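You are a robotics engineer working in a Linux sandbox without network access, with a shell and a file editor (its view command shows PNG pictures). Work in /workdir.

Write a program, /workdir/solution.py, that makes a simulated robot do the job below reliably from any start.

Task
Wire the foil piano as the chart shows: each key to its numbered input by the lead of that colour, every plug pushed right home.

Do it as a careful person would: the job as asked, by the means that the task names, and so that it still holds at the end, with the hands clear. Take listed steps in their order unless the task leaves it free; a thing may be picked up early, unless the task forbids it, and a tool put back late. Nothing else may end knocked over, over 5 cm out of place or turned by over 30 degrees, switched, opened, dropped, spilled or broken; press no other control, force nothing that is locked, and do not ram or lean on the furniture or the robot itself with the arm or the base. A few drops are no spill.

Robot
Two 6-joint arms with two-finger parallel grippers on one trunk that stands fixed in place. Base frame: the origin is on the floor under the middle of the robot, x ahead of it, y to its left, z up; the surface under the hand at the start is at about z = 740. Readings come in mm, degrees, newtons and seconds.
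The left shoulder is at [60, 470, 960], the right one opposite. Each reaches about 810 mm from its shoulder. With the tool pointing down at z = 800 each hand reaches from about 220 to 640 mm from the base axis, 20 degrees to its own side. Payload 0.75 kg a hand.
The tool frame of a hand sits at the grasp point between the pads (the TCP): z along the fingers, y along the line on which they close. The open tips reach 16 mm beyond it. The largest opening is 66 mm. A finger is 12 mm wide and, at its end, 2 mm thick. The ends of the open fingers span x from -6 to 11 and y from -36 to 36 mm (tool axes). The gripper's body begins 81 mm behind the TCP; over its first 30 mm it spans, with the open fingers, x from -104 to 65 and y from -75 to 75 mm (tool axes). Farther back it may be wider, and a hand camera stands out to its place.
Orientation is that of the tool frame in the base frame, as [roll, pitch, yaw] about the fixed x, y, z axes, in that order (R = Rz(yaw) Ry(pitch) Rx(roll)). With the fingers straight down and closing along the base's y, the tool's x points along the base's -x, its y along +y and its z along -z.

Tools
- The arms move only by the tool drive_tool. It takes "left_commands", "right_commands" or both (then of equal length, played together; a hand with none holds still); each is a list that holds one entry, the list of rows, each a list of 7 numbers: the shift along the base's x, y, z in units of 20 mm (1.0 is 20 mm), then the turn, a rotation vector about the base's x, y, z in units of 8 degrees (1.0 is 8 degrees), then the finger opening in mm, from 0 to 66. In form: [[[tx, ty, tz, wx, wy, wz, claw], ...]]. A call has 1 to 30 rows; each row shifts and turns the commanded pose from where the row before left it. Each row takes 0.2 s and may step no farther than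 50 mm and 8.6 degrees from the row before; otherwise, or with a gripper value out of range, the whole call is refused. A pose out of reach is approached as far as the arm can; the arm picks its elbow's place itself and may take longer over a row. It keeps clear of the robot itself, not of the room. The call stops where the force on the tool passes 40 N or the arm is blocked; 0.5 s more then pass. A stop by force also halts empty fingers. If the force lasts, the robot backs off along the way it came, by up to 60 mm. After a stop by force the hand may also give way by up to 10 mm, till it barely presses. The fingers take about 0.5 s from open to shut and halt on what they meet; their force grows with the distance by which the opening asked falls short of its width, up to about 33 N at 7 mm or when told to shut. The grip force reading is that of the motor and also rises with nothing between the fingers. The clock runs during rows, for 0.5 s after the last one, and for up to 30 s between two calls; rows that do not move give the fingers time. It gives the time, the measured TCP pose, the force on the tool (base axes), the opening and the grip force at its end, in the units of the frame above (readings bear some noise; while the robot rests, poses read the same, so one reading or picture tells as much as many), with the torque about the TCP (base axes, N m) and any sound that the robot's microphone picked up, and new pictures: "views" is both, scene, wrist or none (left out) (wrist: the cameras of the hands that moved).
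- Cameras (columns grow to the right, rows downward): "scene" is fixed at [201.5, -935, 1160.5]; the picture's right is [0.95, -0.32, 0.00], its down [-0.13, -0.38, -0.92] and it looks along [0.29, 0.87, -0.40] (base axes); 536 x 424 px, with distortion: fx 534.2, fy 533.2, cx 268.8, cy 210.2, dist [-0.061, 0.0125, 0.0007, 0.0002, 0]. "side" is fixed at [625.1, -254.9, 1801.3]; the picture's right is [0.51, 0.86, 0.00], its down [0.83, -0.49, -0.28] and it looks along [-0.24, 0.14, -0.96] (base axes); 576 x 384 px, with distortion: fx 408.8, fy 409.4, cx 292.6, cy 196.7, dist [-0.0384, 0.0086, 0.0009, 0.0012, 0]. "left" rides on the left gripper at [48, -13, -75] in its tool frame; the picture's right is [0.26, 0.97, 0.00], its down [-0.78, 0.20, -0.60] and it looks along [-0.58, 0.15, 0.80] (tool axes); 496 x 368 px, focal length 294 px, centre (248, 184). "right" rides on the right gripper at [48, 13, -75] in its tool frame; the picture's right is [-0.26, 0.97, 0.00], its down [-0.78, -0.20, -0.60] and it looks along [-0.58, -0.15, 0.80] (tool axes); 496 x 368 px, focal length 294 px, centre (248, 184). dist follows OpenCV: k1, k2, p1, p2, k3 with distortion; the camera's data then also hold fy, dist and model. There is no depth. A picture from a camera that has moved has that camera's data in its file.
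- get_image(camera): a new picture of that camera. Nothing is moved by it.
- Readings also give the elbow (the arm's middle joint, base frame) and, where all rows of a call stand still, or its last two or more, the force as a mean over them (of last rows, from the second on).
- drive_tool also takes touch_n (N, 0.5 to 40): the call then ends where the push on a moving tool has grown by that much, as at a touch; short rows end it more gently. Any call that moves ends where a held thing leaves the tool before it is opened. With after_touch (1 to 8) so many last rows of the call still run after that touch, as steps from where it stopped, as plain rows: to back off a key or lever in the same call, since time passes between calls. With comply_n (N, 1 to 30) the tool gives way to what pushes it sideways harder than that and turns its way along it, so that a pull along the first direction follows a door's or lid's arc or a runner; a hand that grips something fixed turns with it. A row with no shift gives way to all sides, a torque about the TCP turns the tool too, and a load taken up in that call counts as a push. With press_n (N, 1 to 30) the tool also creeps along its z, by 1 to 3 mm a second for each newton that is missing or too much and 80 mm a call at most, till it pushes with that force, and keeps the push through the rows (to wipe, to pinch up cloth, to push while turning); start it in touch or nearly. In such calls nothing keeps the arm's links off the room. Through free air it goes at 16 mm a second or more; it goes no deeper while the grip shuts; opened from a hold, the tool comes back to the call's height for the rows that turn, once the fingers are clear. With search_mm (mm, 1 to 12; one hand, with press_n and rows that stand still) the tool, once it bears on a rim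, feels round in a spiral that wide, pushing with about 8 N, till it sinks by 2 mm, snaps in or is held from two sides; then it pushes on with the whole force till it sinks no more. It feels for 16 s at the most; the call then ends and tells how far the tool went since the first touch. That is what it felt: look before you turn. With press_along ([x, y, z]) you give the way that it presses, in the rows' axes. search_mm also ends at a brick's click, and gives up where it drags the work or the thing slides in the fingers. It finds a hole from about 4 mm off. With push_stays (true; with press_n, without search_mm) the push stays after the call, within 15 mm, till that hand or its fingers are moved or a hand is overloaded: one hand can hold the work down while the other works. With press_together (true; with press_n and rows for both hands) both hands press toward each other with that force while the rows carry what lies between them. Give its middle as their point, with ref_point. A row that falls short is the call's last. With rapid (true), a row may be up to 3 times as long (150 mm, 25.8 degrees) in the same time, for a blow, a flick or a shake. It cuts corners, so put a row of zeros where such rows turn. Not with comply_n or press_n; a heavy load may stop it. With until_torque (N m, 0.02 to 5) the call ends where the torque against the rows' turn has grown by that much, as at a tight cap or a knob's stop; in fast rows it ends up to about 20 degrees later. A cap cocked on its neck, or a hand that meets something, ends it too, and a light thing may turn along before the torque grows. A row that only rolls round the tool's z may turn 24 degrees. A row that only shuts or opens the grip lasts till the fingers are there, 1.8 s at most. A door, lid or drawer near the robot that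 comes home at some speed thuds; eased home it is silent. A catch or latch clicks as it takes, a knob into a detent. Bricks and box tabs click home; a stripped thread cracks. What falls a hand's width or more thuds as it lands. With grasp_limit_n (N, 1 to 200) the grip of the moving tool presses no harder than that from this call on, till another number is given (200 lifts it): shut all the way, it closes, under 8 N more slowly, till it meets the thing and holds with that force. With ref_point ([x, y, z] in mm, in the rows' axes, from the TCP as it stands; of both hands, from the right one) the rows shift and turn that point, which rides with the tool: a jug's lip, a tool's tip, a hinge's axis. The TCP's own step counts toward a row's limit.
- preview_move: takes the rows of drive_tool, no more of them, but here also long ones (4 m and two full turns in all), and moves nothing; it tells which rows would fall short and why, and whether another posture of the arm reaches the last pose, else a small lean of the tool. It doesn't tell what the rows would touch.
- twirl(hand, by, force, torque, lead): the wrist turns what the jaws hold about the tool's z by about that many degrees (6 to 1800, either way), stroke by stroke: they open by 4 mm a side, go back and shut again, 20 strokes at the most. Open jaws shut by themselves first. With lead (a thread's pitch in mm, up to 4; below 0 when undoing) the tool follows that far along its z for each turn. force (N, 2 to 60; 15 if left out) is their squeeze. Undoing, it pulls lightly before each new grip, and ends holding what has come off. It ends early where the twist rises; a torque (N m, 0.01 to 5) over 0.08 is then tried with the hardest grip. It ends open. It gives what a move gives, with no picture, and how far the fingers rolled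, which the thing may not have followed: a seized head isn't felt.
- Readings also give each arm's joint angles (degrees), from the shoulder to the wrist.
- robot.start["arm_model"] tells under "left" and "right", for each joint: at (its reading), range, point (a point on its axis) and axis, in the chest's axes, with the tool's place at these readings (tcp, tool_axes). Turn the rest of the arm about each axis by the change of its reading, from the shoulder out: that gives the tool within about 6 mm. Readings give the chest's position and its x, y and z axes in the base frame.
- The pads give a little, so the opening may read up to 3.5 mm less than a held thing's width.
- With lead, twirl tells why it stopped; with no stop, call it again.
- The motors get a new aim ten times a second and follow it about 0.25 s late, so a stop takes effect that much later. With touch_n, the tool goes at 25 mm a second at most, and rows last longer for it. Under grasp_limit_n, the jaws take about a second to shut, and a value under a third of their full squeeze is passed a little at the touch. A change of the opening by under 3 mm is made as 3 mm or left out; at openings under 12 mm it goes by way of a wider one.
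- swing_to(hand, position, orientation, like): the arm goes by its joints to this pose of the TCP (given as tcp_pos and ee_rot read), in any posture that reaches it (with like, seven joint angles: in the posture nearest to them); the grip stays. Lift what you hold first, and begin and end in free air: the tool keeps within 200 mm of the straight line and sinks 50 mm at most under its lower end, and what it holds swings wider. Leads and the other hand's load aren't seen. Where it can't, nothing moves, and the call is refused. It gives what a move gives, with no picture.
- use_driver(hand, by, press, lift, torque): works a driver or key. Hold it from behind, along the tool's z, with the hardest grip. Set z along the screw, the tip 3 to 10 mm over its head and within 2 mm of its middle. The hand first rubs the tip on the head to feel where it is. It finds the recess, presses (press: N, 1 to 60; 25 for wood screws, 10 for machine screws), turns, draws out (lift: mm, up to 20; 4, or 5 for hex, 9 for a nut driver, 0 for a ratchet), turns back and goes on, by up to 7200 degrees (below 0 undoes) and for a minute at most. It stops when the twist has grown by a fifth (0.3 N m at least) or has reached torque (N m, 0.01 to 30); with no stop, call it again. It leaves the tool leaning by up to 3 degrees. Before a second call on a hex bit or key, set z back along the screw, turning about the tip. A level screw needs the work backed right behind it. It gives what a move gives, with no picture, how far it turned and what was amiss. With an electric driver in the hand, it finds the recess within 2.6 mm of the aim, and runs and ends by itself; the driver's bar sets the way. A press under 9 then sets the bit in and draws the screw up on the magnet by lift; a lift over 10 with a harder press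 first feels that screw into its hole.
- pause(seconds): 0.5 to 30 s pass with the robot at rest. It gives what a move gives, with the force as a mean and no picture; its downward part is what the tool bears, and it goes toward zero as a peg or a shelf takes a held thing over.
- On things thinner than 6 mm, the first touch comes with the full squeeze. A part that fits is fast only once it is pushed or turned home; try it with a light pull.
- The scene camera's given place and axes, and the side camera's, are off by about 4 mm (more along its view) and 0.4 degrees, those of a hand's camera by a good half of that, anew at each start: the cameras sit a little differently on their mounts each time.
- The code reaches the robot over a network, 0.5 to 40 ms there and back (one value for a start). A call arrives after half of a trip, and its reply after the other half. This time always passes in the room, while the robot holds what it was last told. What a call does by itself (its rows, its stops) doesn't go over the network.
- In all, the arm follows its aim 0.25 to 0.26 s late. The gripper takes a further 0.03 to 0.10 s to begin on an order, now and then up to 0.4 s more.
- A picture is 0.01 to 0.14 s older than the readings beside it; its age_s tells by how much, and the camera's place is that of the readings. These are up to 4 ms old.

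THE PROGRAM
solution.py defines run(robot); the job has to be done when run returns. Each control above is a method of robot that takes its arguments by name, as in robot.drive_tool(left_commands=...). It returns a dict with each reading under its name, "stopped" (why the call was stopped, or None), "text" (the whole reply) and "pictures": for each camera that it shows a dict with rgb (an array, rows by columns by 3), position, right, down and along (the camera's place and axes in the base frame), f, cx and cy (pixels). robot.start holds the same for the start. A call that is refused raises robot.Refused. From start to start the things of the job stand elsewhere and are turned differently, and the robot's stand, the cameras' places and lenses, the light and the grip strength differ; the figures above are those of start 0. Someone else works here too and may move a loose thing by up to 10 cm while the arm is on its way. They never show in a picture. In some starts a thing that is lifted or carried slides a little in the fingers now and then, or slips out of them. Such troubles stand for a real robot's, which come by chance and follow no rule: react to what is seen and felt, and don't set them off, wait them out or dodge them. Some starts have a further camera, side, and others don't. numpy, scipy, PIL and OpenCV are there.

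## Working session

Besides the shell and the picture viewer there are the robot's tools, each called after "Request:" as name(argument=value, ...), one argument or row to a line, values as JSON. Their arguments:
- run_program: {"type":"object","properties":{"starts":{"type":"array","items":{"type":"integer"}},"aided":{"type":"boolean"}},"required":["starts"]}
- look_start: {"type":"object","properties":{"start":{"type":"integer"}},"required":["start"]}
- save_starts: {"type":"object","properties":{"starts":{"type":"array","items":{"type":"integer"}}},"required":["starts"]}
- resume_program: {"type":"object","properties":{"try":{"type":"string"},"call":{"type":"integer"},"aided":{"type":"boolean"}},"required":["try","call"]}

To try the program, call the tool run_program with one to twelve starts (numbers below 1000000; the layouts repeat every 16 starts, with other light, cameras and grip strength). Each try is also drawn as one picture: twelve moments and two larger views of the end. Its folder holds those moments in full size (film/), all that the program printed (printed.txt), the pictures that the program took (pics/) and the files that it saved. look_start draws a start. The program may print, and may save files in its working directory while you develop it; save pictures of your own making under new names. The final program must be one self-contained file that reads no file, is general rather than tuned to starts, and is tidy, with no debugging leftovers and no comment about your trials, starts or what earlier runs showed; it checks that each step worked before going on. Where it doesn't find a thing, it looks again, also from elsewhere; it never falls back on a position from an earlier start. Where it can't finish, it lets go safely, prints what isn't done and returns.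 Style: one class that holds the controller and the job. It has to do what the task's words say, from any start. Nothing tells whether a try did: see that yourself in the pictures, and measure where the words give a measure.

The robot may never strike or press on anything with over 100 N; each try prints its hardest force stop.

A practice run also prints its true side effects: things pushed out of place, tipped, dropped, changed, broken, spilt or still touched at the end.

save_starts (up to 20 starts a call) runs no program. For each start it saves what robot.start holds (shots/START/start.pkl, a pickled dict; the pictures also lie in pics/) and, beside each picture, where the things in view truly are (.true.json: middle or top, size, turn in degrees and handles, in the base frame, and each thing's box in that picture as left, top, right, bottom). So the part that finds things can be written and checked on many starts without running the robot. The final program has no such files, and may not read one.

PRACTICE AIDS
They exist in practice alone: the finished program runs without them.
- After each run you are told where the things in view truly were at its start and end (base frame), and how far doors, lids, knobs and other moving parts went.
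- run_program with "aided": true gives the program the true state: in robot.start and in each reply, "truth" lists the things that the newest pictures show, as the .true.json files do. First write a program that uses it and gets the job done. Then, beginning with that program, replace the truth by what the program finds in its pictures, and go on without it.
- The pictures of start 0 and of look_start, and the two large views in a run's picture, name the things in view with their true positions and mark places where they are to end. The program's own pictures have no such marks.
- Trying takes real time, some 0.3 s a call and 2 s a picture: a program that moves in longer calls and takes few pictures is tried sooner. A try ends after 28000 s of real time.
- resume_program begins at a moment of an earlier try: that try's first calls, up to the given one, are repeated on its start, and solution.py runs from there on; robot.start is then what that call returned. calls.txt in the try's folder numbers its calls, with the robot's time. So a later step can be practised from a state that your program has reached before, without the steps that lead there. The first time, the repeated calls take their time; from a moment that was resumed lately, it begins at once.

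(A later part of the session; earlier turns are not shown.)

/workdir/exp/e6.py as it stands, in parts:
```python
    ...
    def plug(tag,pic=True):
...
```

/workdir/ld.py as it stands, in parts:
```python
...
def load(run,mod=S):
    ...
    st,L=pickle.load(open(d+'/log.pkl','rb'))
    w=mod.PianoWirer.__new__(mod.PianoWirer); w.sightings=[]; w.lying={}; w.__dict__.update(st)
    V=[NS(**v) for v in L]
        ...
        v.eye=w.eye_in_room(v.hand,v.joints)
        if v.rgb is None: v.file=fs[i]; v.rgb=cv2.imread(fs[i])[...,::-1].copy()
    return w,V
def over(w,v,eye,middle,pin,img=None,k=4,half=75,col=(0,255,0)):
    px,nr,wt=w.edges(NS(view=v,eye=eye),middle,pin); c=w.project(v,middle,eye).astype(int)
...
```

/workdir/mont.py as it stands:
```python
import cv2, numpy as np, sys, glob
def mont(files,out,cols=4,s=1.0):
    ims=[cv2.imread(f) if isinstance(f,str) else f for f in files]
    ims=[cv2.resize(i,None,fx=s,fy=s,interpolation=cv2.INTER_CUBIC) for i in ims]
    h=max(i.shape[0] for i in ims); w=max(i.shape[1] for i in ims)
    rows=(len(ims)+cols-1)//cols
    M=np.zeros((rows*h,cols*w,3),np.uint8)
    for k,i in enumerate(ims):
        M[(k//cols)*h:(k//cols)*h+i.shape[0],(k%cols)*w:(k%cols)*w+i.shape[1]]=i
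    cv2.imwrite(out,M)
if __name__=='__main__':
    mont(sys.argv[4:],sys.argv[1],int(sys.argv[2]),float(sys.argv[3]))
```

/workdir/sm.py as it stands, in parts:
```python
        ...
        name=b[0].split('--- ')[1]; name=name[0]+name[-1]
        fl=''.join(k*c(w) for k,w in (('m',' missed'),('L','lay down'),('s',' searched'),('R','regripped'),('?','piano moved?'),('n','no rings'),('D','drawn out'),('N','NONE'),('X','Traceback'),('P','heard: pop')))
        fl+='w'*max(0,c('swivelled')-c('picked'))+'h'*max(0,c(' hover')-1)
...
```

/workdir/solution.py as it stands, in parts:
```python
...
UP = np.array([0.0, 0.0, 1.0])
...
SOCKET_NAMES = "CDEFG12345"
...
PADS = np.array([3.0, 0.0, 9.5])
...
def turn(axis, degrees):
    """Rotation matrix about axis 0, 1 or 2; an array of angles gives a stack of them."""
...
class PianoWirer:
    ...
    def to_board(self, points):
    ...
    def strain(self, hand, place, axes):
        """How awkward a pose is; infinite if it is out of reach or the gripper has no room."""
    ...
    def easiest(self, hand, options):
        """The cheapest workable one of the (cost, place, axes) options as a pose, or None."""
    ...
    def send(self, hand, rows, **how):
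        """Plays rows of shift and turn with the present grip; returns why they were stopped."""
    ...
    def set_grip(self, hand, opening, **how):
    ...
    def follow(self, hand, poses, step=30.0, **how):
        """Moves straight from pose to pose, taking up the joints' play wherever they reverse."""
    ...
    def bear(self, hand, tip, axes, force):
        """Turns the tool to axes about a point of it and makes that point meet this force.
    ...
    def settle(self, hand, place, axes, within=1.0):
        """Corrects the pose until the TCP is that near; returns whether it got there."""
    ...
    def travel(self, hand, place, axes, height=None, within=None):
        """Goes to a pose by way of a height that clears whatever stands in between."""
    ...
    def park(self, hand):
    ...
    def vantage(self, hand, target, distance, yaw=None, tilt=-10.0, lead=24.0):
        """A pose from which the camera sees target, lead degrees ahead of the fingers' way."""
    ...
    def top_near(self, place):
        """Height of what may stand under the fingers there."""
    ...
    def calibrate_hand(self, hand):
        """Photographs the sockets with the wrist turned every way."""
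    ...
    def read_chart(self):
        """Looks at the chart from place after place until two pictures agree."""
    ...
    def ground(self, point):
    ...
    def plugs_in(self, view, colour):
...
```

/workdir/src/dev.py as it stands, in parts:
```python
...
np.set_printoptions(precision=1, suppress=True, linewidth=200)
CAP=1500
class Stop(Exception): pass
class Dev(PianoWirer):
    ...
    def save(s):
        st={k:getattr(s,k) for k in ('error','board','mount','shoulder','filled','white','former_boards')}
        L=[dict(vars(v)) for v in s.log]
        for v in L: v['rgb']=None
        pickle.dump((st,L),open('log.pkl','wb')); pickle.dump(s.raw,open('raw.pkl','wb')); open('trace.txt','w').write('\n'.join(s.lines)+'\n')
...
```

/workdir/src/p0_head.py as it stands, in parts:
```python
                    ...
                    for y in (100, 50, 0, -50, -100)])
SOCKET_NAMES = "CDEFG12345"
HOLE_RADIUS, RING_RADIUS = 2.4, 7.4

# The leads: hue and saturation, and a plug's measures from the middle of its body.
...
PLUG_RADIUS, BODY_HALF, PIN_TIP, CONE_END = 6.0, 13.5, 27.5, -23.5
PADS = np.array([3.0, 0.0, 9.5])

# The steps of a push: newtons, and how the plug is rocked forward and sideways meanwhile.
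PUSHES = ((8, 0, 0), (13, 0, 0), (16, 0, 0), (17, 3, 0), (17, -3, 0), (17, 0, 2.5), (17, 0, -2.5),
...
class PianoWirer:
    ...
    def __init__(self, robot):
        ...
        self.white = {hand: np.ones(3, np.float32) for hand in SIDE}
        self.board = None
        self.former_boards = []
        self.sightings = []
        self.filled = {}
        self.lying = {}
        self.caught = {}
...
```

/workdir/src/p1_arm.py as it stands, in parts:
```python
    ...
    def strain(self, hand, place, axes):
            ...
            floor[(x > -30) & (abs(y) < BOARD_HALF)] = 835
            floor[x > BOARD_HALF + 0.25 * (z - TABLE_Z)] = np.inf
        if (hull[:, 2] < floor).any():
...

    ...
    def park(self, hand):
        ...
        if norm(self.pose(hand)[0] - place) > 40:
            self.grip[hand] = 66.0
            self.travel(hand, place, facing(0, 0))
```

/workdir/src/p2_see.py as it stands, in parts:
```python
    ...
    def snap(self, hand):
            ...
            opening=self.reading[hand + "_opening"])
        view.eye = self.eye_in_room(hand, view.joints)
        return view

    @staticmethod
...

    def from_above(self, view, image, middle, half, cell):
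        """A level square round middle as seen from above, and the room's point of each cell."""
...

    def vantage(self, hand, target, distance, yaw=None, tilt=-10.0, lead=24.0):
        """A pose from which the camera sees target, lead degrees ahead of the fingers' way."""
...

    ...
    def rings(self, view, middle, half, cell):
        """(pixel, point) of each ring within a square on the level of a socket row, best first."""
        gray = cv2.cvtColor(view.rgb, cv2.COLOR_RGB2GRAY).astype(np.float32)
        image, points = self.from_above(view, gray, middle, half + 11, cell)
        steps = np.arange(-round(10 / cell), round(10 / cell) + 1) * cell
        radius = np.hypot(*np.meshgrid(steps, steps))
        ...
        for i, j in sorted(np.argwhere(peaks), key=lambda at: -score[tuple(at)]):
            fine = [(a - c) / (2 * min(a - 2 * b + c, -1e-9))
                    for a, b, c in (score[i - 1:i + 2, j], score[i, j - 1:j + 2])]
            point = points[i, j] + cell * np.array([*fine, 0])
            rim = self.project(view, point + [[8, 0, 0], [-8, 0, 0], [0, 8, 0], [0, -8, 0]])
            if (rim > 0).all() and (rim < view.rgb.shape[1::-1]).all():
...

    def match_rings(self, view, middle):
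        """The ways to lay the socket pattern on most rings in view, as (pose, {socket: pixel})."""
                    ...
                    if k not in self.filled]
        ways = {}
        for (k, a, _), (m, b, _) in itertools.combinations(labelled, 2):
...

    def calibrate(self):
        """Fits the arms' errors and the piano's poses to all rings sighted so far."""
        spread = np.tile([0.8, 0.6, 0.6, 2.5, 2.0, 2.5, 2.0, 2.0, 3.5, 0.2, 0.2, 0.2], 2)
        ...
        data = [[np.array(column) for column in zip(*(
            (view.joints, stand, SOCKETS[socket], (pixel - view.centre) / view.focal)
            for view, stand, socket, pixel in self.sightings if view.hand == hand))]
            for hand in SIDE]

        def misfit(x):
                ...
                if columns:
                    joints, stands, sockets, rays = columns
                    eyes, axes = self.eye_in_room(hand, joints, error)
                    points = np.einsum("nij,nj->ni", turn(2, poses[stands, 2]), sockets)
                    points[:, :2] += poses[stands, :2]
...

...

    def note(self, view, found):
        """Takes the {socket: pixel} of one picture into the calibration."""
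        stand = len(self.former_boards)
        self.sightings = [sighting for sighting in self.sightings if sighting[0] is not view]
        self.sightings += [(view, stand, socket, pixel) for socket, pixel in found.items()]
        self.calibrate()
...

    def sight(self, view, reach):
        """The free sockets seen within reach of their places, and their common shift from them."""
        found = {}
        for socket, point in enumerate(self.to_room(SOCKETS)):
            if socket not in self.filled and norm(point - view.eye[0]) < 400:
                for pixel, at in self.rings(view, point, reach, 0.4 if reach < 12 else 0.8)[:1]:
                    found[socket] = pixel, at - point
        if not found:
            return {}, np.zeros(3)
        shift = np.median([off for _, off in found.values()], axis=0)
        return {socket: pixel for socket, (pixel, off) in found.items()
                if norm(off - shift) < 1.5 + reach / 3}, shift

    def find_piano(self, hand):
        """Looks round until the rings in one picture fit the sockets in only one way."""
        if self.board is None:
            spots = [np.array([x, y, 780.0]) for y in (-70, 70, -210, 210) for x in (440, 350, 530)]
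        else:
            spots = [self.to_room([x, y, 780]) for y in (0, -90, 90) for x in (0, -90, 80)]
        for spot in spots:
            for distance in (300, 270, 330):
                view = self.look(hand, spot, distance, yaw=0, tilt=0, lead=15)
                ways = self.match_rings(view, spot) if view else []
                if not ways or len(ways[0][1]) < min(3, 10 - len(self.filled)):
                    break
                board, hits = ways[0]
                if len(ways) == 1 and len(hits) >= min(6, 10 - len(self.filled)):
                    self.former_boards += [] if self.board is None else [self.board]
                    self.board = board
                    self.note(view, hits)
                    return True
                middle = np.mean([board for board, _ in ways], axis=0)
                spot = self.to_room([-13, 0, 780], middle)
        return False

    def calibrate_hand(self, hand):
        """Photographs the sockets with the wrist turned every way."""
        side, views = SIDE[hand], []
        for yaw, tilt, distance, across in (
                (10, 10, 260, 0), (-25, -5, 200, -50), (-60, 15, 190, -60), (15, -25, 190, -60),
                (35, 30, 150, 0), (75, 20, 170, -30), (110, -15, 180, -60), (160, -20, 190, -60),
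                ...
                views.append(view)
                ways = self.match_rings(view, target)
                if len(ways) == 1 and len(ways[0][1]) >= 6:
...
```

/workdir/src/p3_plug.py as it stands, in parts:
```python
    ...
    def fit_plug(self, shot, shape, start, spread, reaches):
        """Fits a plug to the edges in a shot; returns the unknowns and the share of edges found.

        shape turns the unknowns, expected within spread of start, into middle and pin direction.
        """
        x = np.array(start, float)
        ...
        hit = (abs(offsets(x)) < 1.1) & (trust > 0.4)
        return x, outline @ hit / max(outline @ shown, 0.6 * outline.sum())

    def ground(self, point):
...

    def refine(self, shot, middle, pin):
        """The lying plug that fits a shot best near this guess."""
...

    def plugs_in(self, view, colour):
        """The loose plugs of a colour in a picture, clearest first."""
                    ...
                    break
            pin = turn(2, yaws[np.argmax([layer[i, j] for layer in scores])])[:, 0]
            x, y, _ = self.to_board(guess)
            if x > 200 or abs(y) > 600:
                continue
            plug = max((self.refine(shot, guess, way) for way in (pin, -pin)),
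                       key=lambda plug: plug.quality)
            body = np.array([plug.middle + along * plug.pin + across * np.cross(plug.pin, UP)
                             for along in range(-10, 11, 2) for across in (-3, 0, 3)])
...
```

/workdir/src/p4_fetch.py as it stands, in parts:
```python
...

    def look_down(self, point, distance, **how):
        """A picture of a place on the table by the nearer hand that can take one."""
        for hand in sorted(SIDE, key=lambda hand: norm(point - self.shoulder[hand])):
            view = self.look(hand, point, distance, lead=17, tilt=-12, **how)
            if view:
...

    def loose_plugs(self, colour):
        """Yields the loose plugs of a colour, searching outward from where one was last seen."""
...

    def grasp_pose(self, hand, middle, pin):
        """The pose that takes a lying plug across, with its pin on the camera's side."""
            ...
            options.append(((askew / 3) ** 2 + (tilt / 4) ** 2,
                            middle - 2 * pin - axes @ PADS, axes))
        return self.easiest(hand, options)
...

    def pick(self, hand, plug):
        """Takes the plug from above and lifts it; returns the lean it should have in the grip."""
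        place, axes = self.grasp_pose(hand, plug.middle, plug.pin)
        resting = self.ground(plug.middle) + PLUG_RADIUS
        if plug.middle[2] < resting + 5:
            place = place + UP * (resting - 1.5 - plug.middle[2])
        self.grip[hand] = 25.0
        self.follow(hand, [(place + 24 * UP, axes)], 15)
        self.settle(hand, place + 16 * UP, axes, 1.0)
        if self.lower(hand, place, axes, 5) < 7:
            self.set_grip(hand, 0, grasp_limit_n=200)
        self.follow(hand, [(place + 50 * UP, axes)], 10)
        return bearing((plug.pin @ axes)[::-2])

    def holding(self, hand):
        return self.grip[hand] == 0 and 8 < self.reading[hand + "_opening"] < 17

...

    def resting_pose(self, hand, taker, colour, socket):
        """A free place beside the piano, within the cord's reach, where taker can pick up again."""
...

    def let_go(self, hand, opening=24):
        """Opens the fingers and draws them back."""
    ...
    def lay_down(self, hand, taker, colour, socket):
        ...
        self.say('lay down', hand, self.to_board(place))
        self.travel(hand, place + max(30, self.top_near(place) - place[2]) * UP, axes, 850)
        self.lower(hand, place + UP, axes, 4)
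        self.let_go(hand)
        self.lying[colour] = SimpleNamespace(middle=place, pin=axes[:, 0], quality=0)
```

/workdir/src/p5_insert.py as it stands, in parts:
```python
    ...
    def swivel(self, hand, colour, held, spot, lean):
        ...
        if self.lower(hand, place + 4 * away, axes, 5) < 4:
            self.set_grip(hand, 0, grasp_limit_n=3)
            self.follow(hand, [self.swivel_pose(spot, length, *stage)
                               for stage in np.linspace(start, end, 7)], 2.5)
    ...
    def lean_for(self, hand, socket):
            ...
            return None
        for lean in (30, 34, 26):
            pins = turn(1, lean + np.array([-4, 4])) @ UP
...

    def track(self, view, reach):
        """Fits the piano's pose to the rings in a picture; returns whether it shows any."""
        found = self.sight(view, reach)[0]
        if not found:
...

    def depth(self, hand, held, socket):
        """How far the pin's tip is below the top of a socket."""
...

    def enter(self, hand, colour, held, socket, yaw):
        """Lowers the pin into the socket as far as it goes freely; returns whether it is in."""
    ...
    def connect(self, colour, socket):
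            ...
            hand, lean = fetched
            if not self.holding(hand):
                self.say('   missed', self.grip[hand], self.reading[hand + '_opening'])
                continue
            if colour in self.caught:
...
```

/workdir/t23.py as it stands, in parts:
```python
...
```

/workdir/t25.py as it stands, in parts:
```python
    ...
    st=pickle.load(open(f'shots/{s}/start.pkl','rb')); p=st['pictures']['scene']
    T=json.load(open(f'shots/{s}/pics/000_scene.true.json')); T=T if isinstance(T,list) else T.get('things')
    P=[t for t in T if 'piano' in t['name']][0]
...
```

View /workdir/v/a.png

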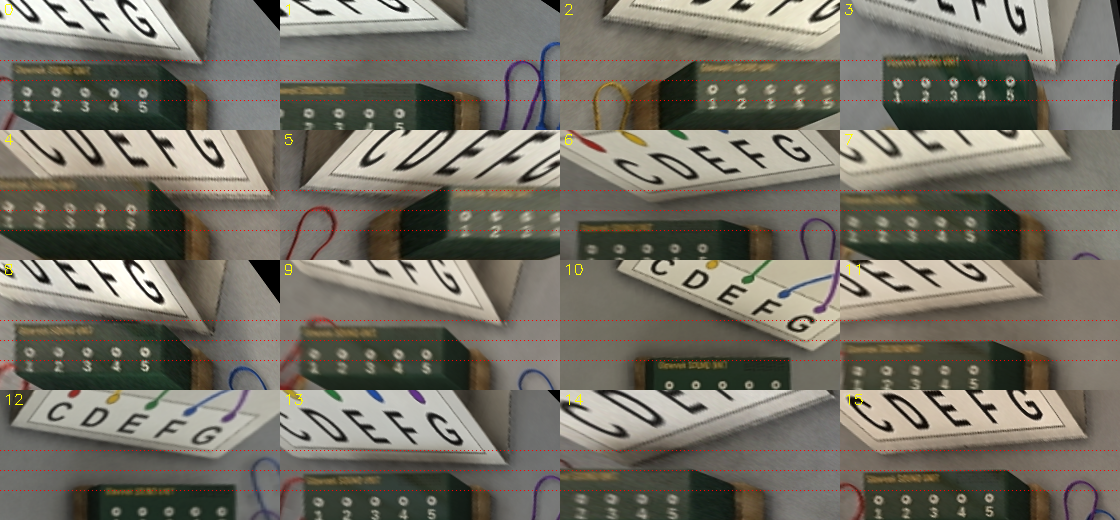

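```bash
cd /workdir && cat > t26.py <<'E'
from ld import *
from solution import turn,PADS,UP
w,V=load('017_start0'); w.error={h:np.zeros(12) for h in S.SIDE}
for s in range(16):
    T=json.load(open(f'shots/{s}/pics/000_scene.true.json')); T=T if isinstance(T,list) else T.get('things')
    P=[t for t in T if 'piano' in t['name']][0]; w.board=np.array([P['centre'][0]+2,P['centre'][1],P['yaw']+90]); out=[]
    for hand,socks in (('left',(0,1,2,5,6,7)),('right',(0,1,2,5,6,7,8,9))):
        o=hand[0]+('' if w.swivel_spot(hand,0) else '!')
        for k in socks:
            ok=[l for l in range(12,50,3) if w.plug_yaw(hand,k,PADS+29*turn(1,l)@UP,turn(1,l)@UP) is not None]
            if ok!=list(range(12,50,3)): o+=' %s:%s'%(S.SOCKET_NAMES[k],'%d-%d'%(ok[0],ok[-1]) if ok else '-')
        out.append(o)
    print(s,' | '.join(out).replace('-48','+'))
E
python3 t26.py
```

```text
0 l! C:24+ D:39+ E:- 1:42+ 2:- 3:- | r 1:27+ 2:18-39 3:12-39
1 l 3:15-39 | r C:21+ 1:36-39 2:24-39 3:12-39
2 l! C:21+ D:33+ E:- 1:36+ 2:- 3:- | r 2:12-39 3:12-39
3 l E:15+ 2:18+ 3:30-39 | r 1:24+ 2:15-39 3:12-39
4 l! C:21+ D:30+ E:48+ 1:36+ 2:- 3:- | r 1:24+ 2:15-39 3:12-39
5 l 3:18-39 | r C:27+ D:15+ 1:- 2:33-39 3:24-39 4:15+
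6 l 3:12-39 | r C:33+ D:21+ 1:- 2:36-39 3:24-39
7 l E:15+ 2:18+ 3:27-39 | r 1:27-39 2:18-39 3:12-39
8 l D:18+ E:33+ 1:21+ 2:33+ 3:- | r 1:18+ 2:12-39 3:12-39
9 l 3:21-39 | r C:27+ D:18+ 1:- 2:36-39 3:27-39 4:18+
10 l! D:21+ E:33+ 1:21+ 2:33+ 3:- | r 1:21+ 2:12+ 3:12+
11 l E:15+ 2:21+ 3:30-39 | r 1:18+ 2:12-39 3:12-39
12 l E:21+ 1:21+ 2:27+ 3:39-39 | r C:21+ 1:36-39 2:24-39 3:15-39
13 l D:18+ E:30+ 1:27+ 2:36-39 3:- | r C:18+ 1:33-39 2:24+ 3:15+
14 l 3:18+ | r C:18+ 1:33-39 2:21+ 3:12+
15 l 3:18-39 | r C:27+ D:15+ 1:- 2:33-39 3:21-39
```

```bash
cd /workdir && cp -r src /tmp/src_bak2 && cat > ed.py <<'E'
def sub(path, old, new, count=1):
    s=open('/workdir/src/'+path).read()
    assert old in s, (path, old)
    open('/workdir/src/'+path,'w').write(s.replace(old,new,count))
def span(path, first, last, new):
    s=open('/workdir/src/'+path).read()
    a=s.index(first); b=s.index(last,a) if last else len(s)
    open('/workdir/src/'+path,'w').write(s[:a]+new+s[b:])
E
python3 - <<'E'
from ed import *
sub('p0_head.py','''SOCKET_NAMES = "CDEFG12345"
''','''SOCKET_NAMES = "CDEFG12345"
MARKS = np.r_[SOCKETS, SOCKETS - [24, 0, 0]]  # the sockets' rings, then their printed labels
''')
sub('p0_head.py','''        self.sightings = []
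''','''        self.sightings = []
        self.labels = {}
''')
sub('p1_arm.py','floor[x > BOARD_HALF + 0.25 * (z - TABLE_Z)]','floor[x > BOARD_HALF + 28 + 0.25 * (z - TABLE_Z)]')
sub('p2_see.py','''        view.eye = self.eye_in_room(hand, view.joints)
        return view
''','''        view.gray = cv2.cvtColor(view.rgb, cv2.COLOR_RGB2GRAY).astype(np.float32)
        view.eye = self.eye_in_room(hand, view.joints)
        return view
''')
span('p2_see.py','    def from_above','    def vantage','''    def from_above(self, view, image, middle, half, cell, yaw=0.0):
        """A level square round middle as seen from above, and the room's point of each cell."""
        steps = np.arange(-round(half / cell), round(half / cell) + 1) * cell
        square = np.stack(np.meshgrid(steps, steps, [0.0], indexing="ij"), -1)[:, :, 0]
        points = middle + square @ turn(2, yaw).T
        return self.sample(image, self.project(view, points)), points

    @staticmethod
    def summit(score, points, i, j):
        """The point between the cells at which the score peaks near cell i, j."""
        fine = [(a - c) / (2 * min(a - 2 * b + c, -1e-9))
                for a, b, c in (score[i - 1:i + 2, j], score[i, j - 1:j + 2])]
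        return points[i, j] + fine @ (points[[i + 1, i], [j, j + 1]] - points[i, j])

''')
sub('p2_see.py','''        gray = cv2.cvtColor(view.rgb, cv2.COLOR_RGB2GRAY).astype(np.float32)
        image, points = self.from_above(view, gray, middle, half + 11, cell)
''','''        image, points = self.from_above(view, view.gray, middle, half + 11, cell)
''')
sub('p2_see.py','''            fine = [(a - c) / (2 * min(a - 2 * b + c, -1e-9))
                    for a, b, c in (score[i - 1:i + 2, j], score[i, j - 1:j + 2])]
            point = points[i, j] + cell * np.array([*fine, 0])
''','''            point = self.summit(score, points, i, j)
''')
span('p2_see.py','    def match_rings','        ways = {}','''    def learn_labels(self):
        """Keeps a picture of each socket's label, for they stay in sight as the sockets fill."""
        views = {id(view): view for view, *_ in self.sightings}.values()
        layers = [np.dstack([view.gray, self.clear(view)]) for view in views]
        for mark in range(len(SOCKETS), len(MARKS)):
            patches = [self.from_above(view, layer, self.to_room(MARKS[mark]), 11, 0.5,
                                       self.board[2])[0] for view, layer in zip(views, layers)]
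            patches = [(patch[..., 0] - patch[..., 0].mean()) / (patch[..., 0].std() + 1)
                       for patch in patches if patch[..., 1].min() > 0.9]
            if patches:
                self.labels[mark] = np.median(patches, axis=0)

    def label(self, view, mark, reach):
        """(pixel, point) of a label within reach of its place as a list, empty if it isn't seen."""
        image, points = self.from_above(view, view.gray, self.to_room(MARKS[mark]), reach + 11, 0.5,
                                        self.board[2])
        score = cv2.matchTemplate(image, self.labels[mark], cv2.TM_CCOEFF_NORMED)
        i, j = np.add(np.unravel_index(score[1:-1, 1:-1].argmax(), np.subtract(score.shape, 2)), 1)
        if score[i, j] < max(0.8, score[i - 1:i + 2, j - 1:j + 2].max()):
            return []
        point = self.summit(score, points[22:, 22:], i, j)
        return [(self.project(view, point), point)]

    def match_marks(self, view, middle):
        """The ways to lay the piano on most rings and labels in view, as (pose, {mark: pixel})."""
        seen = [(k, pixel, point) for row in (0, 5) for pixel, point in
                self.rings(view, np.r_[middle[:2], SOCKETS[row, 2]], 240, 0.8)[:8]
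                for k in range(row, row + 5) if k not in self.filled]
        seen += [(k, *found) for k in self.labels for found in self.label(view, k, 130)]
        labelled = [(k, complex(*point[:2]), pixel) for k, pixel, point in seen]
        pattern = MARKS[:, 0] + 1j * MARKS[:, 1]
''')
sub('p2_see.py','''            (view.joints, stand, SOCKETS[socket], (pixel - view.centre) / view.focal)
            for view, stand, socket, pixel in self.sightings if view.hand == hand))]''','''            (view.joints, stand, MARKS[mark], (pixel - view.centre) / view.focal)
            for view, stand, mark, pixel in self.sightings if view.hand == hand))]''')
sub('p2_see.py','joints, stands, sockets, rays','joints, stands, marks, rays')
sub('p2_see.py','poses[stands, 2]), sockets)','poses[stands, 2]), marks)')
sub('p2_see.py','to all rings sighted','to all marks sighted')
sub('p2_see.py','{socket: pixel} of one','{mark: pixel} of one')
sub('p2_see.py','[(view, stand, socket, pixel) for socket, pixel in found.items()]','[(view, stand, mark, pixel) for mark, pixel in found.items()]')
span('p2_see.py','    def sight','    def calibrate_hand','''    def sight(self, view, reach):
        """{mark: pixel} of the marks that are seen within reach of their places and agree."""
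        found = {}
        for mark, point in enumerate(self.to_room(MARKS)):
            if mark in self.filled or norm(point - view.eye[0]) > 400:
                continue
            if mark < len(SOCKETS):
                seen = self.rings(view, point, reach, 0.4 if reach < 12 else 0.8)
            else:
                seen = self.label(view, mark, reach) if mark in self.labels else []
            for pixel, at in seen[:1]:
                found[mark] = pixel, at - point
        shift = np.median([off for _, off in found.values()], axis=0) if found else None
        return {mark: pixel for mark, (pixel, off) in found.items()
                if norm(off - shift) < 1.5 + reach / 3}

    def track(self, view):
        """Fits the piano's pose to the marks near their places; returns whether there are any."""
        found = self.sight(view, 8)
        if not found:
            return False
        marks, pixels, before = MARKS[list(found)], np.array(list(found.values())), self.board

        def misfit(x):
            """Unknowns: the change of the piano's pose and the error in the camera's height."""
            eye = view.eye[0] + x[3] * UP, view.eye[1]
            off = self.project(view, self.to_room(marks, before + x[:3]), eye) - pixels
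            return np.r_[off.ravel() / 0.7, x / [4, 4, 1, 0.8]]

        x = least_squares(misfit, np.zeros(4), loss="soft_l1").x
        self.say('   track', sorted(found), x, 'res', abs(misfit(x)[:-4]).max())
        self.board = before + x[:3]
        return True

    def locate(self, view):
        """Like track, but also finds a piano that has been moved a good way."""
        ways = self.match_marks(view, self.to_room([30, 0, 0]))
        if len(ways) == 1 and len(ways[0][1]) > max(3, len(self.sight(view, 8)) + 1):
            self.say('   piano moved?', ways[0][0] - self.board, sorted(ways[0][1]))
            self.board = ways[0][0]
        return self.track(view)

    def find_piano(self, hand):
        """Looks round until the marks in one picture fit the piano in only one way."""
        if self.board is None:
            spots = [np.array([x, y, 780.0]) for y in (-70, 70, -210, 210) for x in (440, 350, 530)]
        else:
            spots = [self.to_room([x, y, 780]) for y in (0, -90, 90) for x in (0, -90, 80)]
        for spot in spots:
            for distance in (300, 270, 330):
                view = self.look(hand, spot, distance, yaw=0, tilt=0, lead=15)
                ways = self.match_marks(view, spot) if view else []
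                if not ways or len(ways[0][1]) < 3:
                    break
                board, hits = ways[0]
                if len(ways) == 1 and len(hits) >= (4 if self.labels else 6):
                    self.former_boards += [] if self.board is None else [self.board]
                    self.board = board
                    self.note(view, hits)
                    return True
                middle = np.mean([board for board, _ in ways], axis=0)
                spot = self.to_room([-13, 0, 780], middle)
        return False

''')
sub('p2_see.py','ways = self.match_rings(view, target)','ways = self.match_marks(view, target)')
sub('p2_see.py','found = self.sight(view, reach)[0]','found = self.sight(view, reach)')
sub('p2_see.py','''        if not self.holding(hand):
            self.grip[hand] = 66.0
''','''        self.grip[hand] = 66.0
''')
# plugs
sub('p3_plug.py','''        gray = cv2.cvtColor(view.rgb, cv2.COLOR_RGB2GRAY).astype(np.float32)
        layers = [self.tint(view, colour), cv2.GaussianBlur(gray, (0, 0), 0.5), clear]''','''        layers = [self.tint(view, colour), cv2.GaussianBlur(view.gray, (0, 0), 0.5), clear]''')
sub('p3_plug.py','''        return x, outline @ hit / max(outline @ shown, 0.6 * outline.sum())
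''','''        quality = outline @ hit / max(outline @ shown, 0.6 * outline.sum())
        middle, pin = shape(x)
        axis = middle + np.linspace([-23, -8, 19], [-18, 8, 26], 6)[..., None] * pin
        cone, body, metal = self.sample(
            shot.layers[..., 0], self.project(shot.view, axis, shot.eye)).mean(0)
        return x, quality * np.clip(0.8 + 0.8 * (cone - metal) / (body + 1), 0, 1)
''')
sub('p3_plug.py','''returns the unknowns and the share of edges found.

        shape turns the unknowns, expected within spread of start, into middle and pin direction.
''','''returns the unknowns and the fit's quality.

        shape turns the unknowns, expected within spread of start, into middle and pin direction.
        The quality is the share of edges found, less if the pin's end shows the cone's colour.
''')
span('p3_plug.py','    def refine','    def plugs_in','''    def refine(self, shot, middle, yaw):
        """The lying plug that fits a shot best near this guess, either way round."""
        spread = np.array([6, 6, 4, 15, 8])
        x, quality = max((self.fit_plug(shot, self.lying_shape, np.r_[middle, way, 0], spread, reaches)
                          for way in (yaw, yaw + 180) for reaches in ((6, 3.5, 2), (3, 2, 2))),
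                         key=lambda fit: fit[1])
        middle, pin = self.lying_shape(x)
        return SimpleNamespace(middle=middle, pin=pin, quality=quality)

    def gap(self, view, socket):
        """How far the plug stands out of a filled socket, or None if the picture doesn't tell."""
        shot = self.shot(view, view.eye, self.filled[socket], self.clear(view))
        foot = self.to_room(SOCKETS[socket])

        def shape(x):
            pin = turn(0, x[3]) @ turn(1, x[4]) @ -UP
            return foot + x[:3] - BODY_HALF * pin, pin

        x, quality = max((self.fit_plug(shot, shape, [0, 0, gap, 0, 0], np.array([0.5, 0.5, 4, 2, 2]),
                                        (4, 2.5, 1.5)) for gap in (0, 4, 8)), key=lambda fit: fit[1])
        self.last = x, quality
        return x[2] if quality > 0.7 else None

''')
sub('p3_plug.py','''            pin = turn(2, yaws[np.argmax([layer[i, j] for layer in scores])])[:, 0]
''','')
sub('p3_plug.py','''            plug = max((self.refine(shot, guess, way) for way in (pin, -pin)),
                       key=lambda plug: plug.quality)
''','''            plug = self.refine(shot, guess, yaws[np.argmax([layer[i, j] for layer in scores])])
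''')
span('p5_insert.py','    def track(','    def depth(','')
sub('../ld.py',"        if v.rgb is None: v.file=fs[i]; v.rgb=cv2.imread(fs[i])[...,::-1].copy()\n","        if v.rgb is None: v.file=fs[i]; v.rgb=cv2.imread(fs[i])[...,::-1].copy()\n        v.gray=cv2.cvtColor(v.rgb,cv2.COLOR_RGB2GRAY).astype(np.float32)\n")
sub('../ld.py',"w.lying={};","w.lying={}; w.labels={}; w.say=lambda *a:None;")
sub('dev.py',"for v in L: v['rgb']=None","for v in L: v['rgb']=v['gray']=None")
sub('dev.py',"'white','former_boards')","'white','former_boards','labels')")
E
./mk.sh; python3 t23.py 2>&1 | grep '^5\|Error'; cat > t27.py <<'E'
from ld import *
import re,time
for s in (0,1,5,11):
    w,V=load('017_start%d'%s)
    tr=open('runs/017_start%d/trace.txt'%s).read().split('\n')
    n0=[int(l.split()[0].split('/')[1]) for l in tr if ' chart ' in l][0]
    w.board=V[n0].board; w.sightings=[(v,) for v in V[1:n0-2]]; w.learn_labels(); print(s,'labels',len(w.labels))
    out=[];g=[]
    for l in tr:
        m=re.match(r'\d+/(\d+) t\d+ (picked|hover|SEATED) ',l)
        if not m: continue
        v=V[int(m[1])]; w.board=v.board; w.filled=v.filled; f=w.sight(v,8)
        offs=np.array([(w.on_level(v,p,S.MARKS[k,2])-w.to_room(S.MARKS[k]))[:2] for k,p in f.items()])
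        o='%s%d+%d'%(m[2][0],sum(k<10 for k in f),sum(k>=10 for k in f))
        if len(f) and abs(offs-offs.mean(0)).max()>1.2: o+='(%.1f)'%abs(offs-offs.mean(0)).max()
        if m[2]=='picked':
            w.board=v.board+[60,-70,6]; t0=time.time(); w.locate(v); o+='[%.0f]'%np.linalg.norm(w.board-v.board)
        out.append(o)
        if m[2]=='SEATED':
            w.track(v); k=list(v.filled)[-1]; r=w.gap(v,k); g.append('%s:%.1f/%.2f'%(S.SOCKET_NAMES[k],w.last[0][2],w.last[1]))
    print(' '.join(out)); print(' '.join(g))
E
python3 t27.py
```

```text
TypeError: 'int' object is not subscriptable
0 labels 10
p4+4[0] h2+1 S4+3 p4+2[0] p3+3[0] p3+2[1] p3+3[1] h1+0 S0+0 p3+2[1] h1+0 S1+3 p1+3[92] h2+0 S1+0 p3+3[1] h1+1 S1+3 p2+4[0] h2+0 S0+0 p1+3[0] h1+0 S0+2 p1+1[92] h1+0 S0+0 p1+2[92] h1+1 S0+5
D:-1.2/0.99 1:-1.2/0.57 G:-0.9/0.93 4:-1.6/0.92 C:-1.8/1.00 2:-1.4/0.83 F:-1.0/1.00 5:-0.5/1.00 E:-2.6/0.70
1 labels 10
p5+3[0] h2+2 S2+3 p3+4[0] h2+1 S4+4 p2+2[0] h1+0 S0+0 p1+3[0] h1+1 S1+4 p1+3[0] h2+0 S0+0 p2+4[0] h2+0 S2+2 p1+3[1] h1+0 S0+0 p1+3[1] h1+1 S2+4 p0+3[92] h1+0 p0+3[92] p0+3[92] h0+1
G:-1.3/1.00 D:-1.3/1.00 1:-0.8/1.00 F:-0.3/1.00 5:0.1/1.00 C:-2.1/1.00 2:0.7/0.95 E:-2.0/1.00
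5 labels 10
p2+2[1] h2+1 S4+5 p2+2[1] h1+0 S0+0 p4+3[1] h2+1 S2+4 p2+3[0] h3+0 p2+2[0] h1+0 S0+3 p1+3[0] h0+0 h1+0 S0+0 p1+3[1] h1+0 S1+3 p1+3[1] p1+3[0] h1+0 S0+0 p1+2[92]
D:-1.8/1.00 1:-1.3/0.96 G:-1.9/1.00 C:-2.0/1.00 2:1.9/0.89 F:-2.2/1.00 5:-0.1/0.87
11 labels 10
p5+3[0] h4+2 S4+3 p4+3[0] h1+0 S0+0 p4+3[1] h1+1 S2+2 p3+3[1] h2+1 S1+0 p1+2[92] p2+2[1] h2+0 p2+3[0] h2+1(1.4) S2+2 p3+3(1.3)[1] h3+2(2.2) S1+2 p1+2[92] h1+1 S0+2 p1+3[92] p1+3[0] h1+0 S0+0 p0+3[92] h0+1 h1+2 S0+5 p0+5[0] h0+0 h0+0 h0+0
D:-1.1/1.00 1:-1.3/1.00 G:-1.7/1.00 4:-0.5/1.00 C:-1.6/1.00 2:0.7/1.00 F:-0.6/1.00 5:-0.1/1.00 E:-2.8/1.00
```

```bash
cd /workdir && python3 - <<'E'
from ed import *
sub('p4_fetch.py','''                            middle - 2 * pin - axes @ PADS, axes))''','''                            middle - 3.5 * pin - axes @ PADS, axes))''')
span('p4_fetch.py','    def loose_plugs','    def grasp_pose','''    def anchor(self, colour):
        """Where the first plug of a lead is plugged in, or None."""
        return next((self.to_room(SOCKETS[socket]) for socket, owner in self.filled.items()
                     if owner == colour), None)

    def loose_plugs(self, colour):
        """Yields the loose plugs of a colour, searching outward from where one was last seen."""
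        spots = [self.to_room([x, y, TABLE_Z]) for x in (-130, -10, 100)
                 for y in (0, 190, -190, 350, -350, 510, -510)]
        last = self.lying[colour].middle if colour in self.lying else spots[0]
        spots.sort(key=lambda spot: norm(spot - last))
        anchor, rounds = self.anchor(colour), ((260, None), (200, 50), (200, -50))
        if anchor is not None:
            spots, rounds = [spot for spot in spots if norm(spot - anchor) < 280], rounds[:1]
        for distance, yaw in rounds:
            for spot in [last] + spots:
                view = self.look_down(spot, distance, yaw=yaw)
                yield from self.plugs_in(view, colour) if view else ()

''')
span('p4_fetch.py','    def pick(','    def holding','''    def pick(self, hand, plug):
        """Takes the plug from above and lifts it; returns the lean it should have in the grip."""
        place, axes = self.grasp_pose(hand, plug.middle, plug.pin)
        raised = plug.middle[2] - self.ground(plug.middle) - PLUG_RADIUS
        sink = raised + 1.5 if raised < 5 else 1.5
        self.grip[hand] = 23.0
        self.follow(hand, [(place + 24 * UP, axes)], 15)
        self.settle(hand, place + 16 * UP, axes, 1.0)
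        short = self.lower(hand, place - sink * UP, axes, 5)
        self.say('   lowered by', short, 'raised', raised)
        if short < 6 + max(sink, 1.5):
            self.set_grip(hand, 0, grasp_limit_n=200)
        self.follow(hand, [(place + 50 * UP, axes)], 10)
        return bearing((plug.pin @ axes)[::-2])

''')
sub('p4_fetch.py','''            middle, pin = shape(x)
            lean = bearing(pin[::-2])
''','''            middle, pin = shape(x - [0, 0, HIDDEN_WIDTH_ERROR, 0, 0])
            lean = bearing(pin[::-2])
''')
sub('p0_head.py','''PADS = np.array([3.0, 0.0, 9.5])
''','''PADS = np.array([3.0, 0.0, 9.5])
HIDDEN_WIDTH_ERROR = 2.0  # the pads cover a held plug's flanks, so it looks that much farther off
''')
span('p4_fetch.py','    def resting_pose','    def let_go','''    def hoist(self, hand, point):
        """Holds the plug so high that the rest of its lead hangs free over a point."""
        yaw = bearing(-self.pose(hand)[1][:, 0])
        options = []
        for more, tilt, height in itertools.product(range(-180, 180, 30), (0, 15, 30), (380, 350, 320)):
            place = np.r_[point[:2], TABLE_Z + height] - turn(2, yaw + more) @ [35, 0, 0]
            options.append(((more / 90) ** 2 + tilt / 30 + (380 - height) / 15,
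                            place, facing(yaw + more, tilt)))
        pose = self.easiest(hand, options)
        self.say('   hoist', None if pose is None else self.to_board(pose[0]))
        if pose:
            self.travel(hand, *pose, 900)

    def lay_out(self, hand, colour, side):
        """Leaves the held lead's other plug beside the piano, where the cord won't fling it."""
        spot = self.to_room([-65, side * (BOARD_HALF + 75), TABLE_Z])
        self.hoist(hand, spot)
        self.lying[colour] = SimpleNamespace(middle=spot, pin=UP)

    def resting_pose(self, hand, taker, colour, socket):
        """A free place beside the piano, within the cord's reach, where taker can pick up again."""
        anchor = self.anchor(colour)
        others = [plug.middle - back * plug.pin for other, plug in self.lying.items()
                  if other not in self.filled.values() for back in (0, 60, 120)]
        options = []
        for x, y, yaw in itertools.product(range(-130, 31, 40), (180, 205, 230, -180, -205, -230),
                                           range(0, 360, 30)):
            middle = self.to_room([x, y, TABLE_Z + PLUG_RADIUS])
            pin = turn(2, self.board[2] + yaw)[:, 0]
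            axes = facing(bearing(-pin), 0)
            place = middle - 2 * pin - axes @ PADS
            if anchor is None or norm(middle - anchor) < 250:
                cost = (wrap(yaw - 180) / 60) ** 2 + (abs(y - SOCKETS[socket, 1]) + abs(x + 80)) / 60
                cost += sum(max(0, 80 - norm(middle - other)) for other in others) / 20
                options.append((cost + 2 * self.strain(taker, place, axes), place, axes))
        return self.easiest(hand, options)

''')
sub('p4_fetch.py','''        self.travel(hand, place + max(30, self.top_near(place) - place[2]) * UP, axes, 850)
''','''        self.travel(hand, np.r_[place[:2], 830], axes, 860)
''')
sub('p4_fetch.py','pin=axes[:, 0], quality=0)','pin=axes[:, 0])')

sub('p5_insert.py','''            self.set_grip(hand, 0, grasp_limit_n=3)
''','''            self.n = getattr(self, 'n', int(self.board[0])) + 1; self.say('   limit', (3, 5, 7)[self.n % 3], 'aim', lean)
            self.set_grip(hand, 0, grasp_limit_n=(3, 5, 7)[self.n % 3])
''')
span('p5_insert.py','        for lean in (30, 34, 26)','    def depth(','''        for lean in (30, 33, 36):
            pins = turn(1, lean + np.array([-6, 3])) @ UP
            if all(self.plug_yaw(hand, socket, PADS + 30 * pin, pin) is not None for pin in pins):
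                return lean
        return None

    def fit_to_push(self, hand, held, socket):
        """Whether a plug sits in the fingers so that they can push it in."""
        if held is None:
            return False
        room = BODY_HALF - max((FINGER_OUTLINE[1:3] - held.middle) @ held.pin)
        return (15 < held.lean < 44 and -3 < room < 12
                and self.plug_yaw(hand, socket, held.tip, held.pin) is not None)

''')
span('p5_insert.py','    def enter(',None,'''    def engaged(self, hand, held, socket):
        """Whether a plug is held upright with its pin in the socket."""
        if held is None:
            return False
        place, axes = self.pose(hand)
        off = self.to_room(SOCKETS[socket]) - place - axes @ held.tip
        self.say('   engaged?', off, held.lean, held.quality)
        return norm(off[:2]) < 7 and 3.5 < off[2] < 17 and (axes @ held.pin)[2] < -0.97

    def enter(self, hand, colour, held, socket, yaw):
        """Lowers the pin into the socket as far as it goes freely, feeling for the hole if need be."""
        place, axes = self.plug_pose(socket, held.tip, held.pin, yaw)
        self.follow(hand, [(place + 11 * UP, axes)])
        self.settle(hand, place + 7 * UP, axes, 0.7)
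        self.follow(hand, [(place + 3 * UP, axes)], 3)
        self.friction = self.force
        self.lower(hand, place - 14 * UP, axes, 4)
        self.state('lowered', hand, held, socket, axes)
        if self.depth(hand, held, socket) < 4:
            self.send(hand, np.zeros((10, 6)), press_n=5, search_mm=5, press_along=[0, 0, -1])
            self.play[hand] = np.zeros(6)
            self.state('searched', hand, held, socket, axes)

    def relax(self, hand, held):
        for _ in range(2):
            self.bear(hand, held.tip, self.pose(hand)[1], 0.2 * self.force)

    def push(self, hand, held, socket, yaw):
        """Presses and rocks the plug until it snaps home or slips in the fingers."""
        upright = self.plug_pose(socket, held.tip, held.pin, yaw)[1]
        for force, forward, sideways in PUSHES:
            rock = turn(2, yaw) @ turn(1, forward) @ turn(0, sideways) @ turn(2, -yaw)
            self.bear(hand, held.tip, rock @ upright, self.friction + force * UP)
            self.state('push%d,%d,%d' % (force, forward, sideways), hand, held, socket, upright)
            if "snap" in self.heard or self.depth(hand, held, socket) > 17:
                break

    def regrip(self, hand, colour, socket, yaw, gap):
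        """Takes a new hold of a plug that stands out of its socket by gap."""
        pin = turn(1, 30) @ UP
        place, axes = self.plug_pose(socket, PADS + 30 * pin, pin, yaw, gap + BODY_HALF - PIN_TIP)
        if self.holding(hand):
            self.set_grip(hand, 22)
        else:
            self.park(OTHER[hand])
            self.grip[hand] = 22.0
            self.travel(hand, place - 35 * axes[:, 2], axes, 890, 1.5)
        self.follow(hand, [(place, axes)], 8)
        self.settle(hand, place, axes, 1.0)
        self.set_grip(hand, 0)
        held = self.held_plug(hand, colour, 30)
        self.probe('regripped', hand, colour, held, socket)
        return held

    def seat(self, hand, colour, held, socket, yaw):
        """Pushes a plug home whose pin should be in the socket, if need be with a new hold."""
        for again in (False, True):
            if "snap" in self.heard:
                break
            seen = self.held_plug(hand, colour, held.lean)
            self.probe('at', hand, colour, held, socket)
            if not self.engaged(hand, seen, socket):
                break
            if again:
                self.relax(hand, held)
                held = self.regrip(hand, colour, socket, yaw, 5)
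                if not self.engaged(hand, held, socket):
                    return False
            self.push(hand, held, socket, yaw)
        self.relax(hand, held)
        return "snap" in self.heard

    def insert(self, hand, colour, held, socket):
        """Carries the plug over a socket and pushes it home; returns whether it went in."""
        yaw = self.plug_yaw(hand, socket, held.tip, held.pin)
        place, axes = self.plug_pose(socket, held.tip, held.pin, yaw, 18)
        if not self.travel(hand, place, axes, 875):
            return False
        held = self.held_plug(hand, colour, held.lean)
        self.probe('hover', hand, colour, held, socket)
        if not self.fit_to_push(hand, held, socket):
            return False
        if not self.track(held.view):
            self.say('   no rings')
            self.follow(hand, [(place + turn(2, yaw) @ [-25, 0, 15], axes)])
            if not self.locate(self.snap(hand)):
                return False
        self.heard.discard("snap")
        self.enter(hand, colour, held, socket, yaw)
        if not self.seat(hand, colour, held, socket, yaw):
            place, axes = self.pose(hand)
            self.follow(hand, [(place + 35 * UP, axes)], 5)
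            return False
        self.let_go(hand)
        self.filled[socket] = colour
        view = self.snap(hand); self.seated(colour, socket)
        return True

    def unplug(self, socket):
        """Pulls a lead's first plug out again and lifts the lead clear; returns the hand or None."""
        colour, pin = self.filled[socket], turn(1, 30) @ UP
        for hand in sorted(SIDE, key=lambda hand: SIDE[hand] * self.to_room(SOCKETS[socket])[1]):
            yaw = self.plug_yaw(hand, socket, PADS + 30 * pin, pin)
            if yaw is None or self.lean_for(hand, socket) is None:
                continue
            held = self.regrip(hand, colour, socket, yaw, 0)
            for force in (6, 10, 13, 16, 19) if held else ():
                self.bear(hand, held.tip, self.pose(hand)[1], -force * UP)
                self.state('pull%d' % force, hand, held, socket, self.pose(hand)[1])
                if self.depth(hand, held, socket) < 6:
                    del self.filled[socket]
                    self.hoist(hand, self.to_room(SOCKETS[socket]))
                    return hand
            self.let_go(hand)
        return None

    # ---------------------------------------------------------------- the job

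    def fetch(self, colour, socket):
        """Picks up a plug of a colour, if possible with a hand that can serve the socket.

        Returns the hand and the lean that the plug should have in it, or None if none is found.
        """
        unable = {hand: self.lean_for(hand, socket) is None for hand in SIDE}
        for plug in self.loose_plugs(colour):
            self.say('   found', self.to_board(plug.middle), wrap(bearing(plug.pin) - self.board[2]), np.degrees(np.arcsin(plug.pin[2])), plug.quality)
            for hand in sorted(SIDE, key=lambda hand: (
                    unable[hand], norm(plug.middle - self.shoulder[hand]))):
                if plug and self.grasp_pose(hand, plug.middle, plug.pin):
                    plug = self.examine(hand, colour, plug)
                    if plug and self.grasp_pose(hand, plug.middle, plug.pin):
                        self.probe('examined', hand, colour, plug, None)
                        return hand, self.pick(hand, plug)
        return None

    def serve(self, hand, colour, socket, expected):
        """Swivels the held plug as far as needed and plugs it in; returns whether that worked."""
        for _ in range(3):
            pose = self.vantage(hand, self.to_room([10, 0.7 * SOCKETS[socket, 1], 785]), 240,
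                                yaw=self.board[2], tilt=8, lead=15)
            if pose:
                self.travel(hand, *pose)
            held = self.held_plug(hand, colour, expected)
            self.probe('picked', hand, colour, held, socket)
            if held is None or self.reading[hand + "_opening"] > 12.5:
                return False
            self.lost = not self.locate(held.view)
            lean = self.lean_for(hand, socket)
            if self.lost or lean is None:
                self.say('   lost', self.lost, lean)
                return False
            for _ in range(2):
                if held and lean + 5 < held.lean < 108 and not self.fit_to_push(hand, held, socket):
                    held = self.swivel(hand, colour, held, self.swivel_spot(hand, socket), lean)
                    self.probe('swivelled', hand, colour, held, socket)
            if not self.fit_to_push(hand, held, socket):
                return False
            if self.insert(hand, colour, held, socket):
                return True
            expected = held.lean
        return False

    def connect(self, colour, socket, holder=None):
        """Gets a plug of a colour into a socket; returns whether that worked."""
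        fresh = self.anchor(colour) is None
        for _ in range(6):
            fetched = (holder, 30) if holder else self.fetch(colour, socket)
            if fetched is None:
                return False
            (hand, lean), holder = fetched, None
            if not self.holding(hand):
                self.say('   missed', self.grip[hand], self.reading[hand + '_opening'])
                continue
            if colour in self.caught:
                self.draw_out(hand, self.caught.pop(colour))
                self.say('   drawn out')
            if fresh:
                y = self.to_board(self.pose(hand)[0])[1]
                self.lay_out(hand, colour, np.sign(y) if abs(y) > BOARD_HALF else -SIDE[hand])
                fresh = False
            if self.lean_for(hand, socket) and self.serve(hand, colour, socket, lean):
                return True
            if self.holding(hand):
                self.lay_down(hand, hand if self.lean_for(hand, socket) else OTHER[hand], colour, socket)
            if self.lost:
                self.lost = not self.find_piano(hand)
        return False

    def wire(self, colour, key, socket):
        """Plugs in both ends of a lead, and starts anew if the second plug can't be had."""
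        holder = None
        for last in (False, True):
            self.say('---', colour, SOCKET_NAMES[key])
            if key not in self.filled and not self.connect(colour, key, holder):
                return
            self.say('---', colour, SOCKET_NAMES[socket])
            if socket in self.filled or self.connect(colour, socket) or last:
                return
            holder = self.unplug(key)

    def inspect(self):
        gaps = {socket: [] for socket in self.filled}
        for x, y in ((10, 60), (10, -60), (70, 60), (70, -60), (40, 0)):
            view = self.look_down(self.to_room([x, y, 800]), 200, tilt=18)
            if view and self.track(view):
                for socket in self.filled:
                    gap = self.gap(view, socket)
                    gaps[socket] += [] if gap is None else [round(float(gap), 1)]
        self.say('gaps', gaps)

    def work(self):
        if not (self.find_piano("right") or self.find_piano("left")):
            print("Not done: the piano wasn't found.")
            return
        for hand in ("right", "left"):
            self.calibrate_hand(hand)
        self.learn_labels()
        wiring = self.read_chart()
        self.say('chart', wiring)
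        self.survey()
        order = sorted(wiring, key=lambda colour: abs(self.to_board(self.lying[colour].middle)[1])
                       if colour in self.lying else np.inf)
        self.mark()
        for colour in order:
            self.wire(colour, *wiring[colour])
        self.inspect()
        for hand in SIDE:
            self.park(hand)
''')
sub('p4_fetch.py','''    def look_down(self, point, distance, **how):''','''    def look_down(self, point, distance, yaw=None, tilt=-12):''')
sub('p4_fetch.py','lead=17, tilt=-12, **how)','yaw=yaw, tilt=tilt, lead=17)')
sub('p0_head.py','''        self.board = None
''','''        self.board = None
        self.lost = False
''')
sub('dev.py','CAP=1500','CAP=1750')
E
sed -i "s/('P','heard: pop')/('P','heard: pop'),('U','pull6'),('O',' lost')/" sm.py
./mk.sh; python3 -m pyflakes solution.py 2>&1 | head; python3 - <<'E'
import sys; sys.path.insert(0,'/workdir')
from ld import *
from solution import turn,PADS,UP,facing
w,V=load('017_start5')
for i in (55,57):
    v=V[i]; w.board=v.board; w.filled=v.filled; print([(round(S.bearing(p.pin)),p.quality,w.to_board(p.middle)) for p in w.plugs_in(v,'purple')])
for i in (58,59,60,36):
    v=V[i]; w.snap=lambda h:v; w.holding=lambda h:True
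    for c in ('purple','yellow'):
        h=w.held_plug(v.hand,c,90 if i==58 else 30); print(i,c,h and (h.lean,h.quality))
w.say=print; w.travel=lambda *a:None
for s in (0,1,6,11,13):
    T=json.load(open(f'shots/{s}/pics/000_scene.true.json')); T=T if isinstance(T,list) else T.get('things')
    P=[t for t in T if 'piano' in t['name']][0]; w.board=np.array([P['centre'][0]+2,P['centre'][1],P['yaw']+90])
    w.pose=lambda h:(np.zeros(3),facing(0,0))
    print(s,[[w.lean_for(h,k) for k in range(10)] for h in S.SIDE])
    w.lay_out('left','x',1); w.lay_out('right','x',-1); w.hoist('right',w.to_room(S.SOCKETS[2]))
E
```

```text
python3.13: No module named pyflakes
[(-87, np.float64(1.0), array([ -65.2, -224. ,  745.2]))]
[(-87, np.float64(1.0), array([ -65.1, -223.9,  745.1]))]
58 purple None
58 yellow None
59 purple None
59 yellow None
60 purple None
60 yellow None
36 purple None
36 yellow (np.float64(32.50024334185494), np.float64(1.0))
0 [[None, None, None, None, None, None, None, None, None, None], [30, 30, 30, 30, 30, 33, 30, 30, 30, 30]]
   hoist [ -99.8  218.7 1120. ]
   hoist [ -99.8 -211.3 1120. ]
   hoist [ -45.   -14.2 1120. ]
1 [[30, 30, 30, 30, 30, 30, 30, 30, 33, None], [30, 30, 30, 30, 30, None, 30, 30, 30, 30]]
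   hoist [ -99.9  212.6 1120. ]
   hoist [ -99.9 -217.4 1120. ]
   hoist [ -42.   -19.6 1120. ]
6 [[30, 30, 30, 30, 30, 30, 30, 30, 30, 33], [None, 30, 30, 30, 30, None, None, 30, 30, 30]]
   hoist [-100.   213.8 1120. ]
   hoist [-100.  -216.2 1120. ]
   hoist [ -29.4  -30.9 1120. ]
11 [[30, 30, 30, 33, None, 30, 30, None, None, None], [30, 30, 30, 30, 30, 30, 30, 30, 30, 30]]
   hoist [-100.   213.2 1120. ]
   hoist [-100.  -216.8 1120. ]
   hoist [ -42.4  -19.1 1120. ]
13 [[30, 30, 36, None, None, 33, None, None, None, None], [30, 30, 30, 30, 30, None, 30, 30, 30, 30]]
   hoist [-100.   214.4 1120. ]
   hoist [-100.  -215.6 1120. ]
   hoist [ -43.  -18. 1120.]
```

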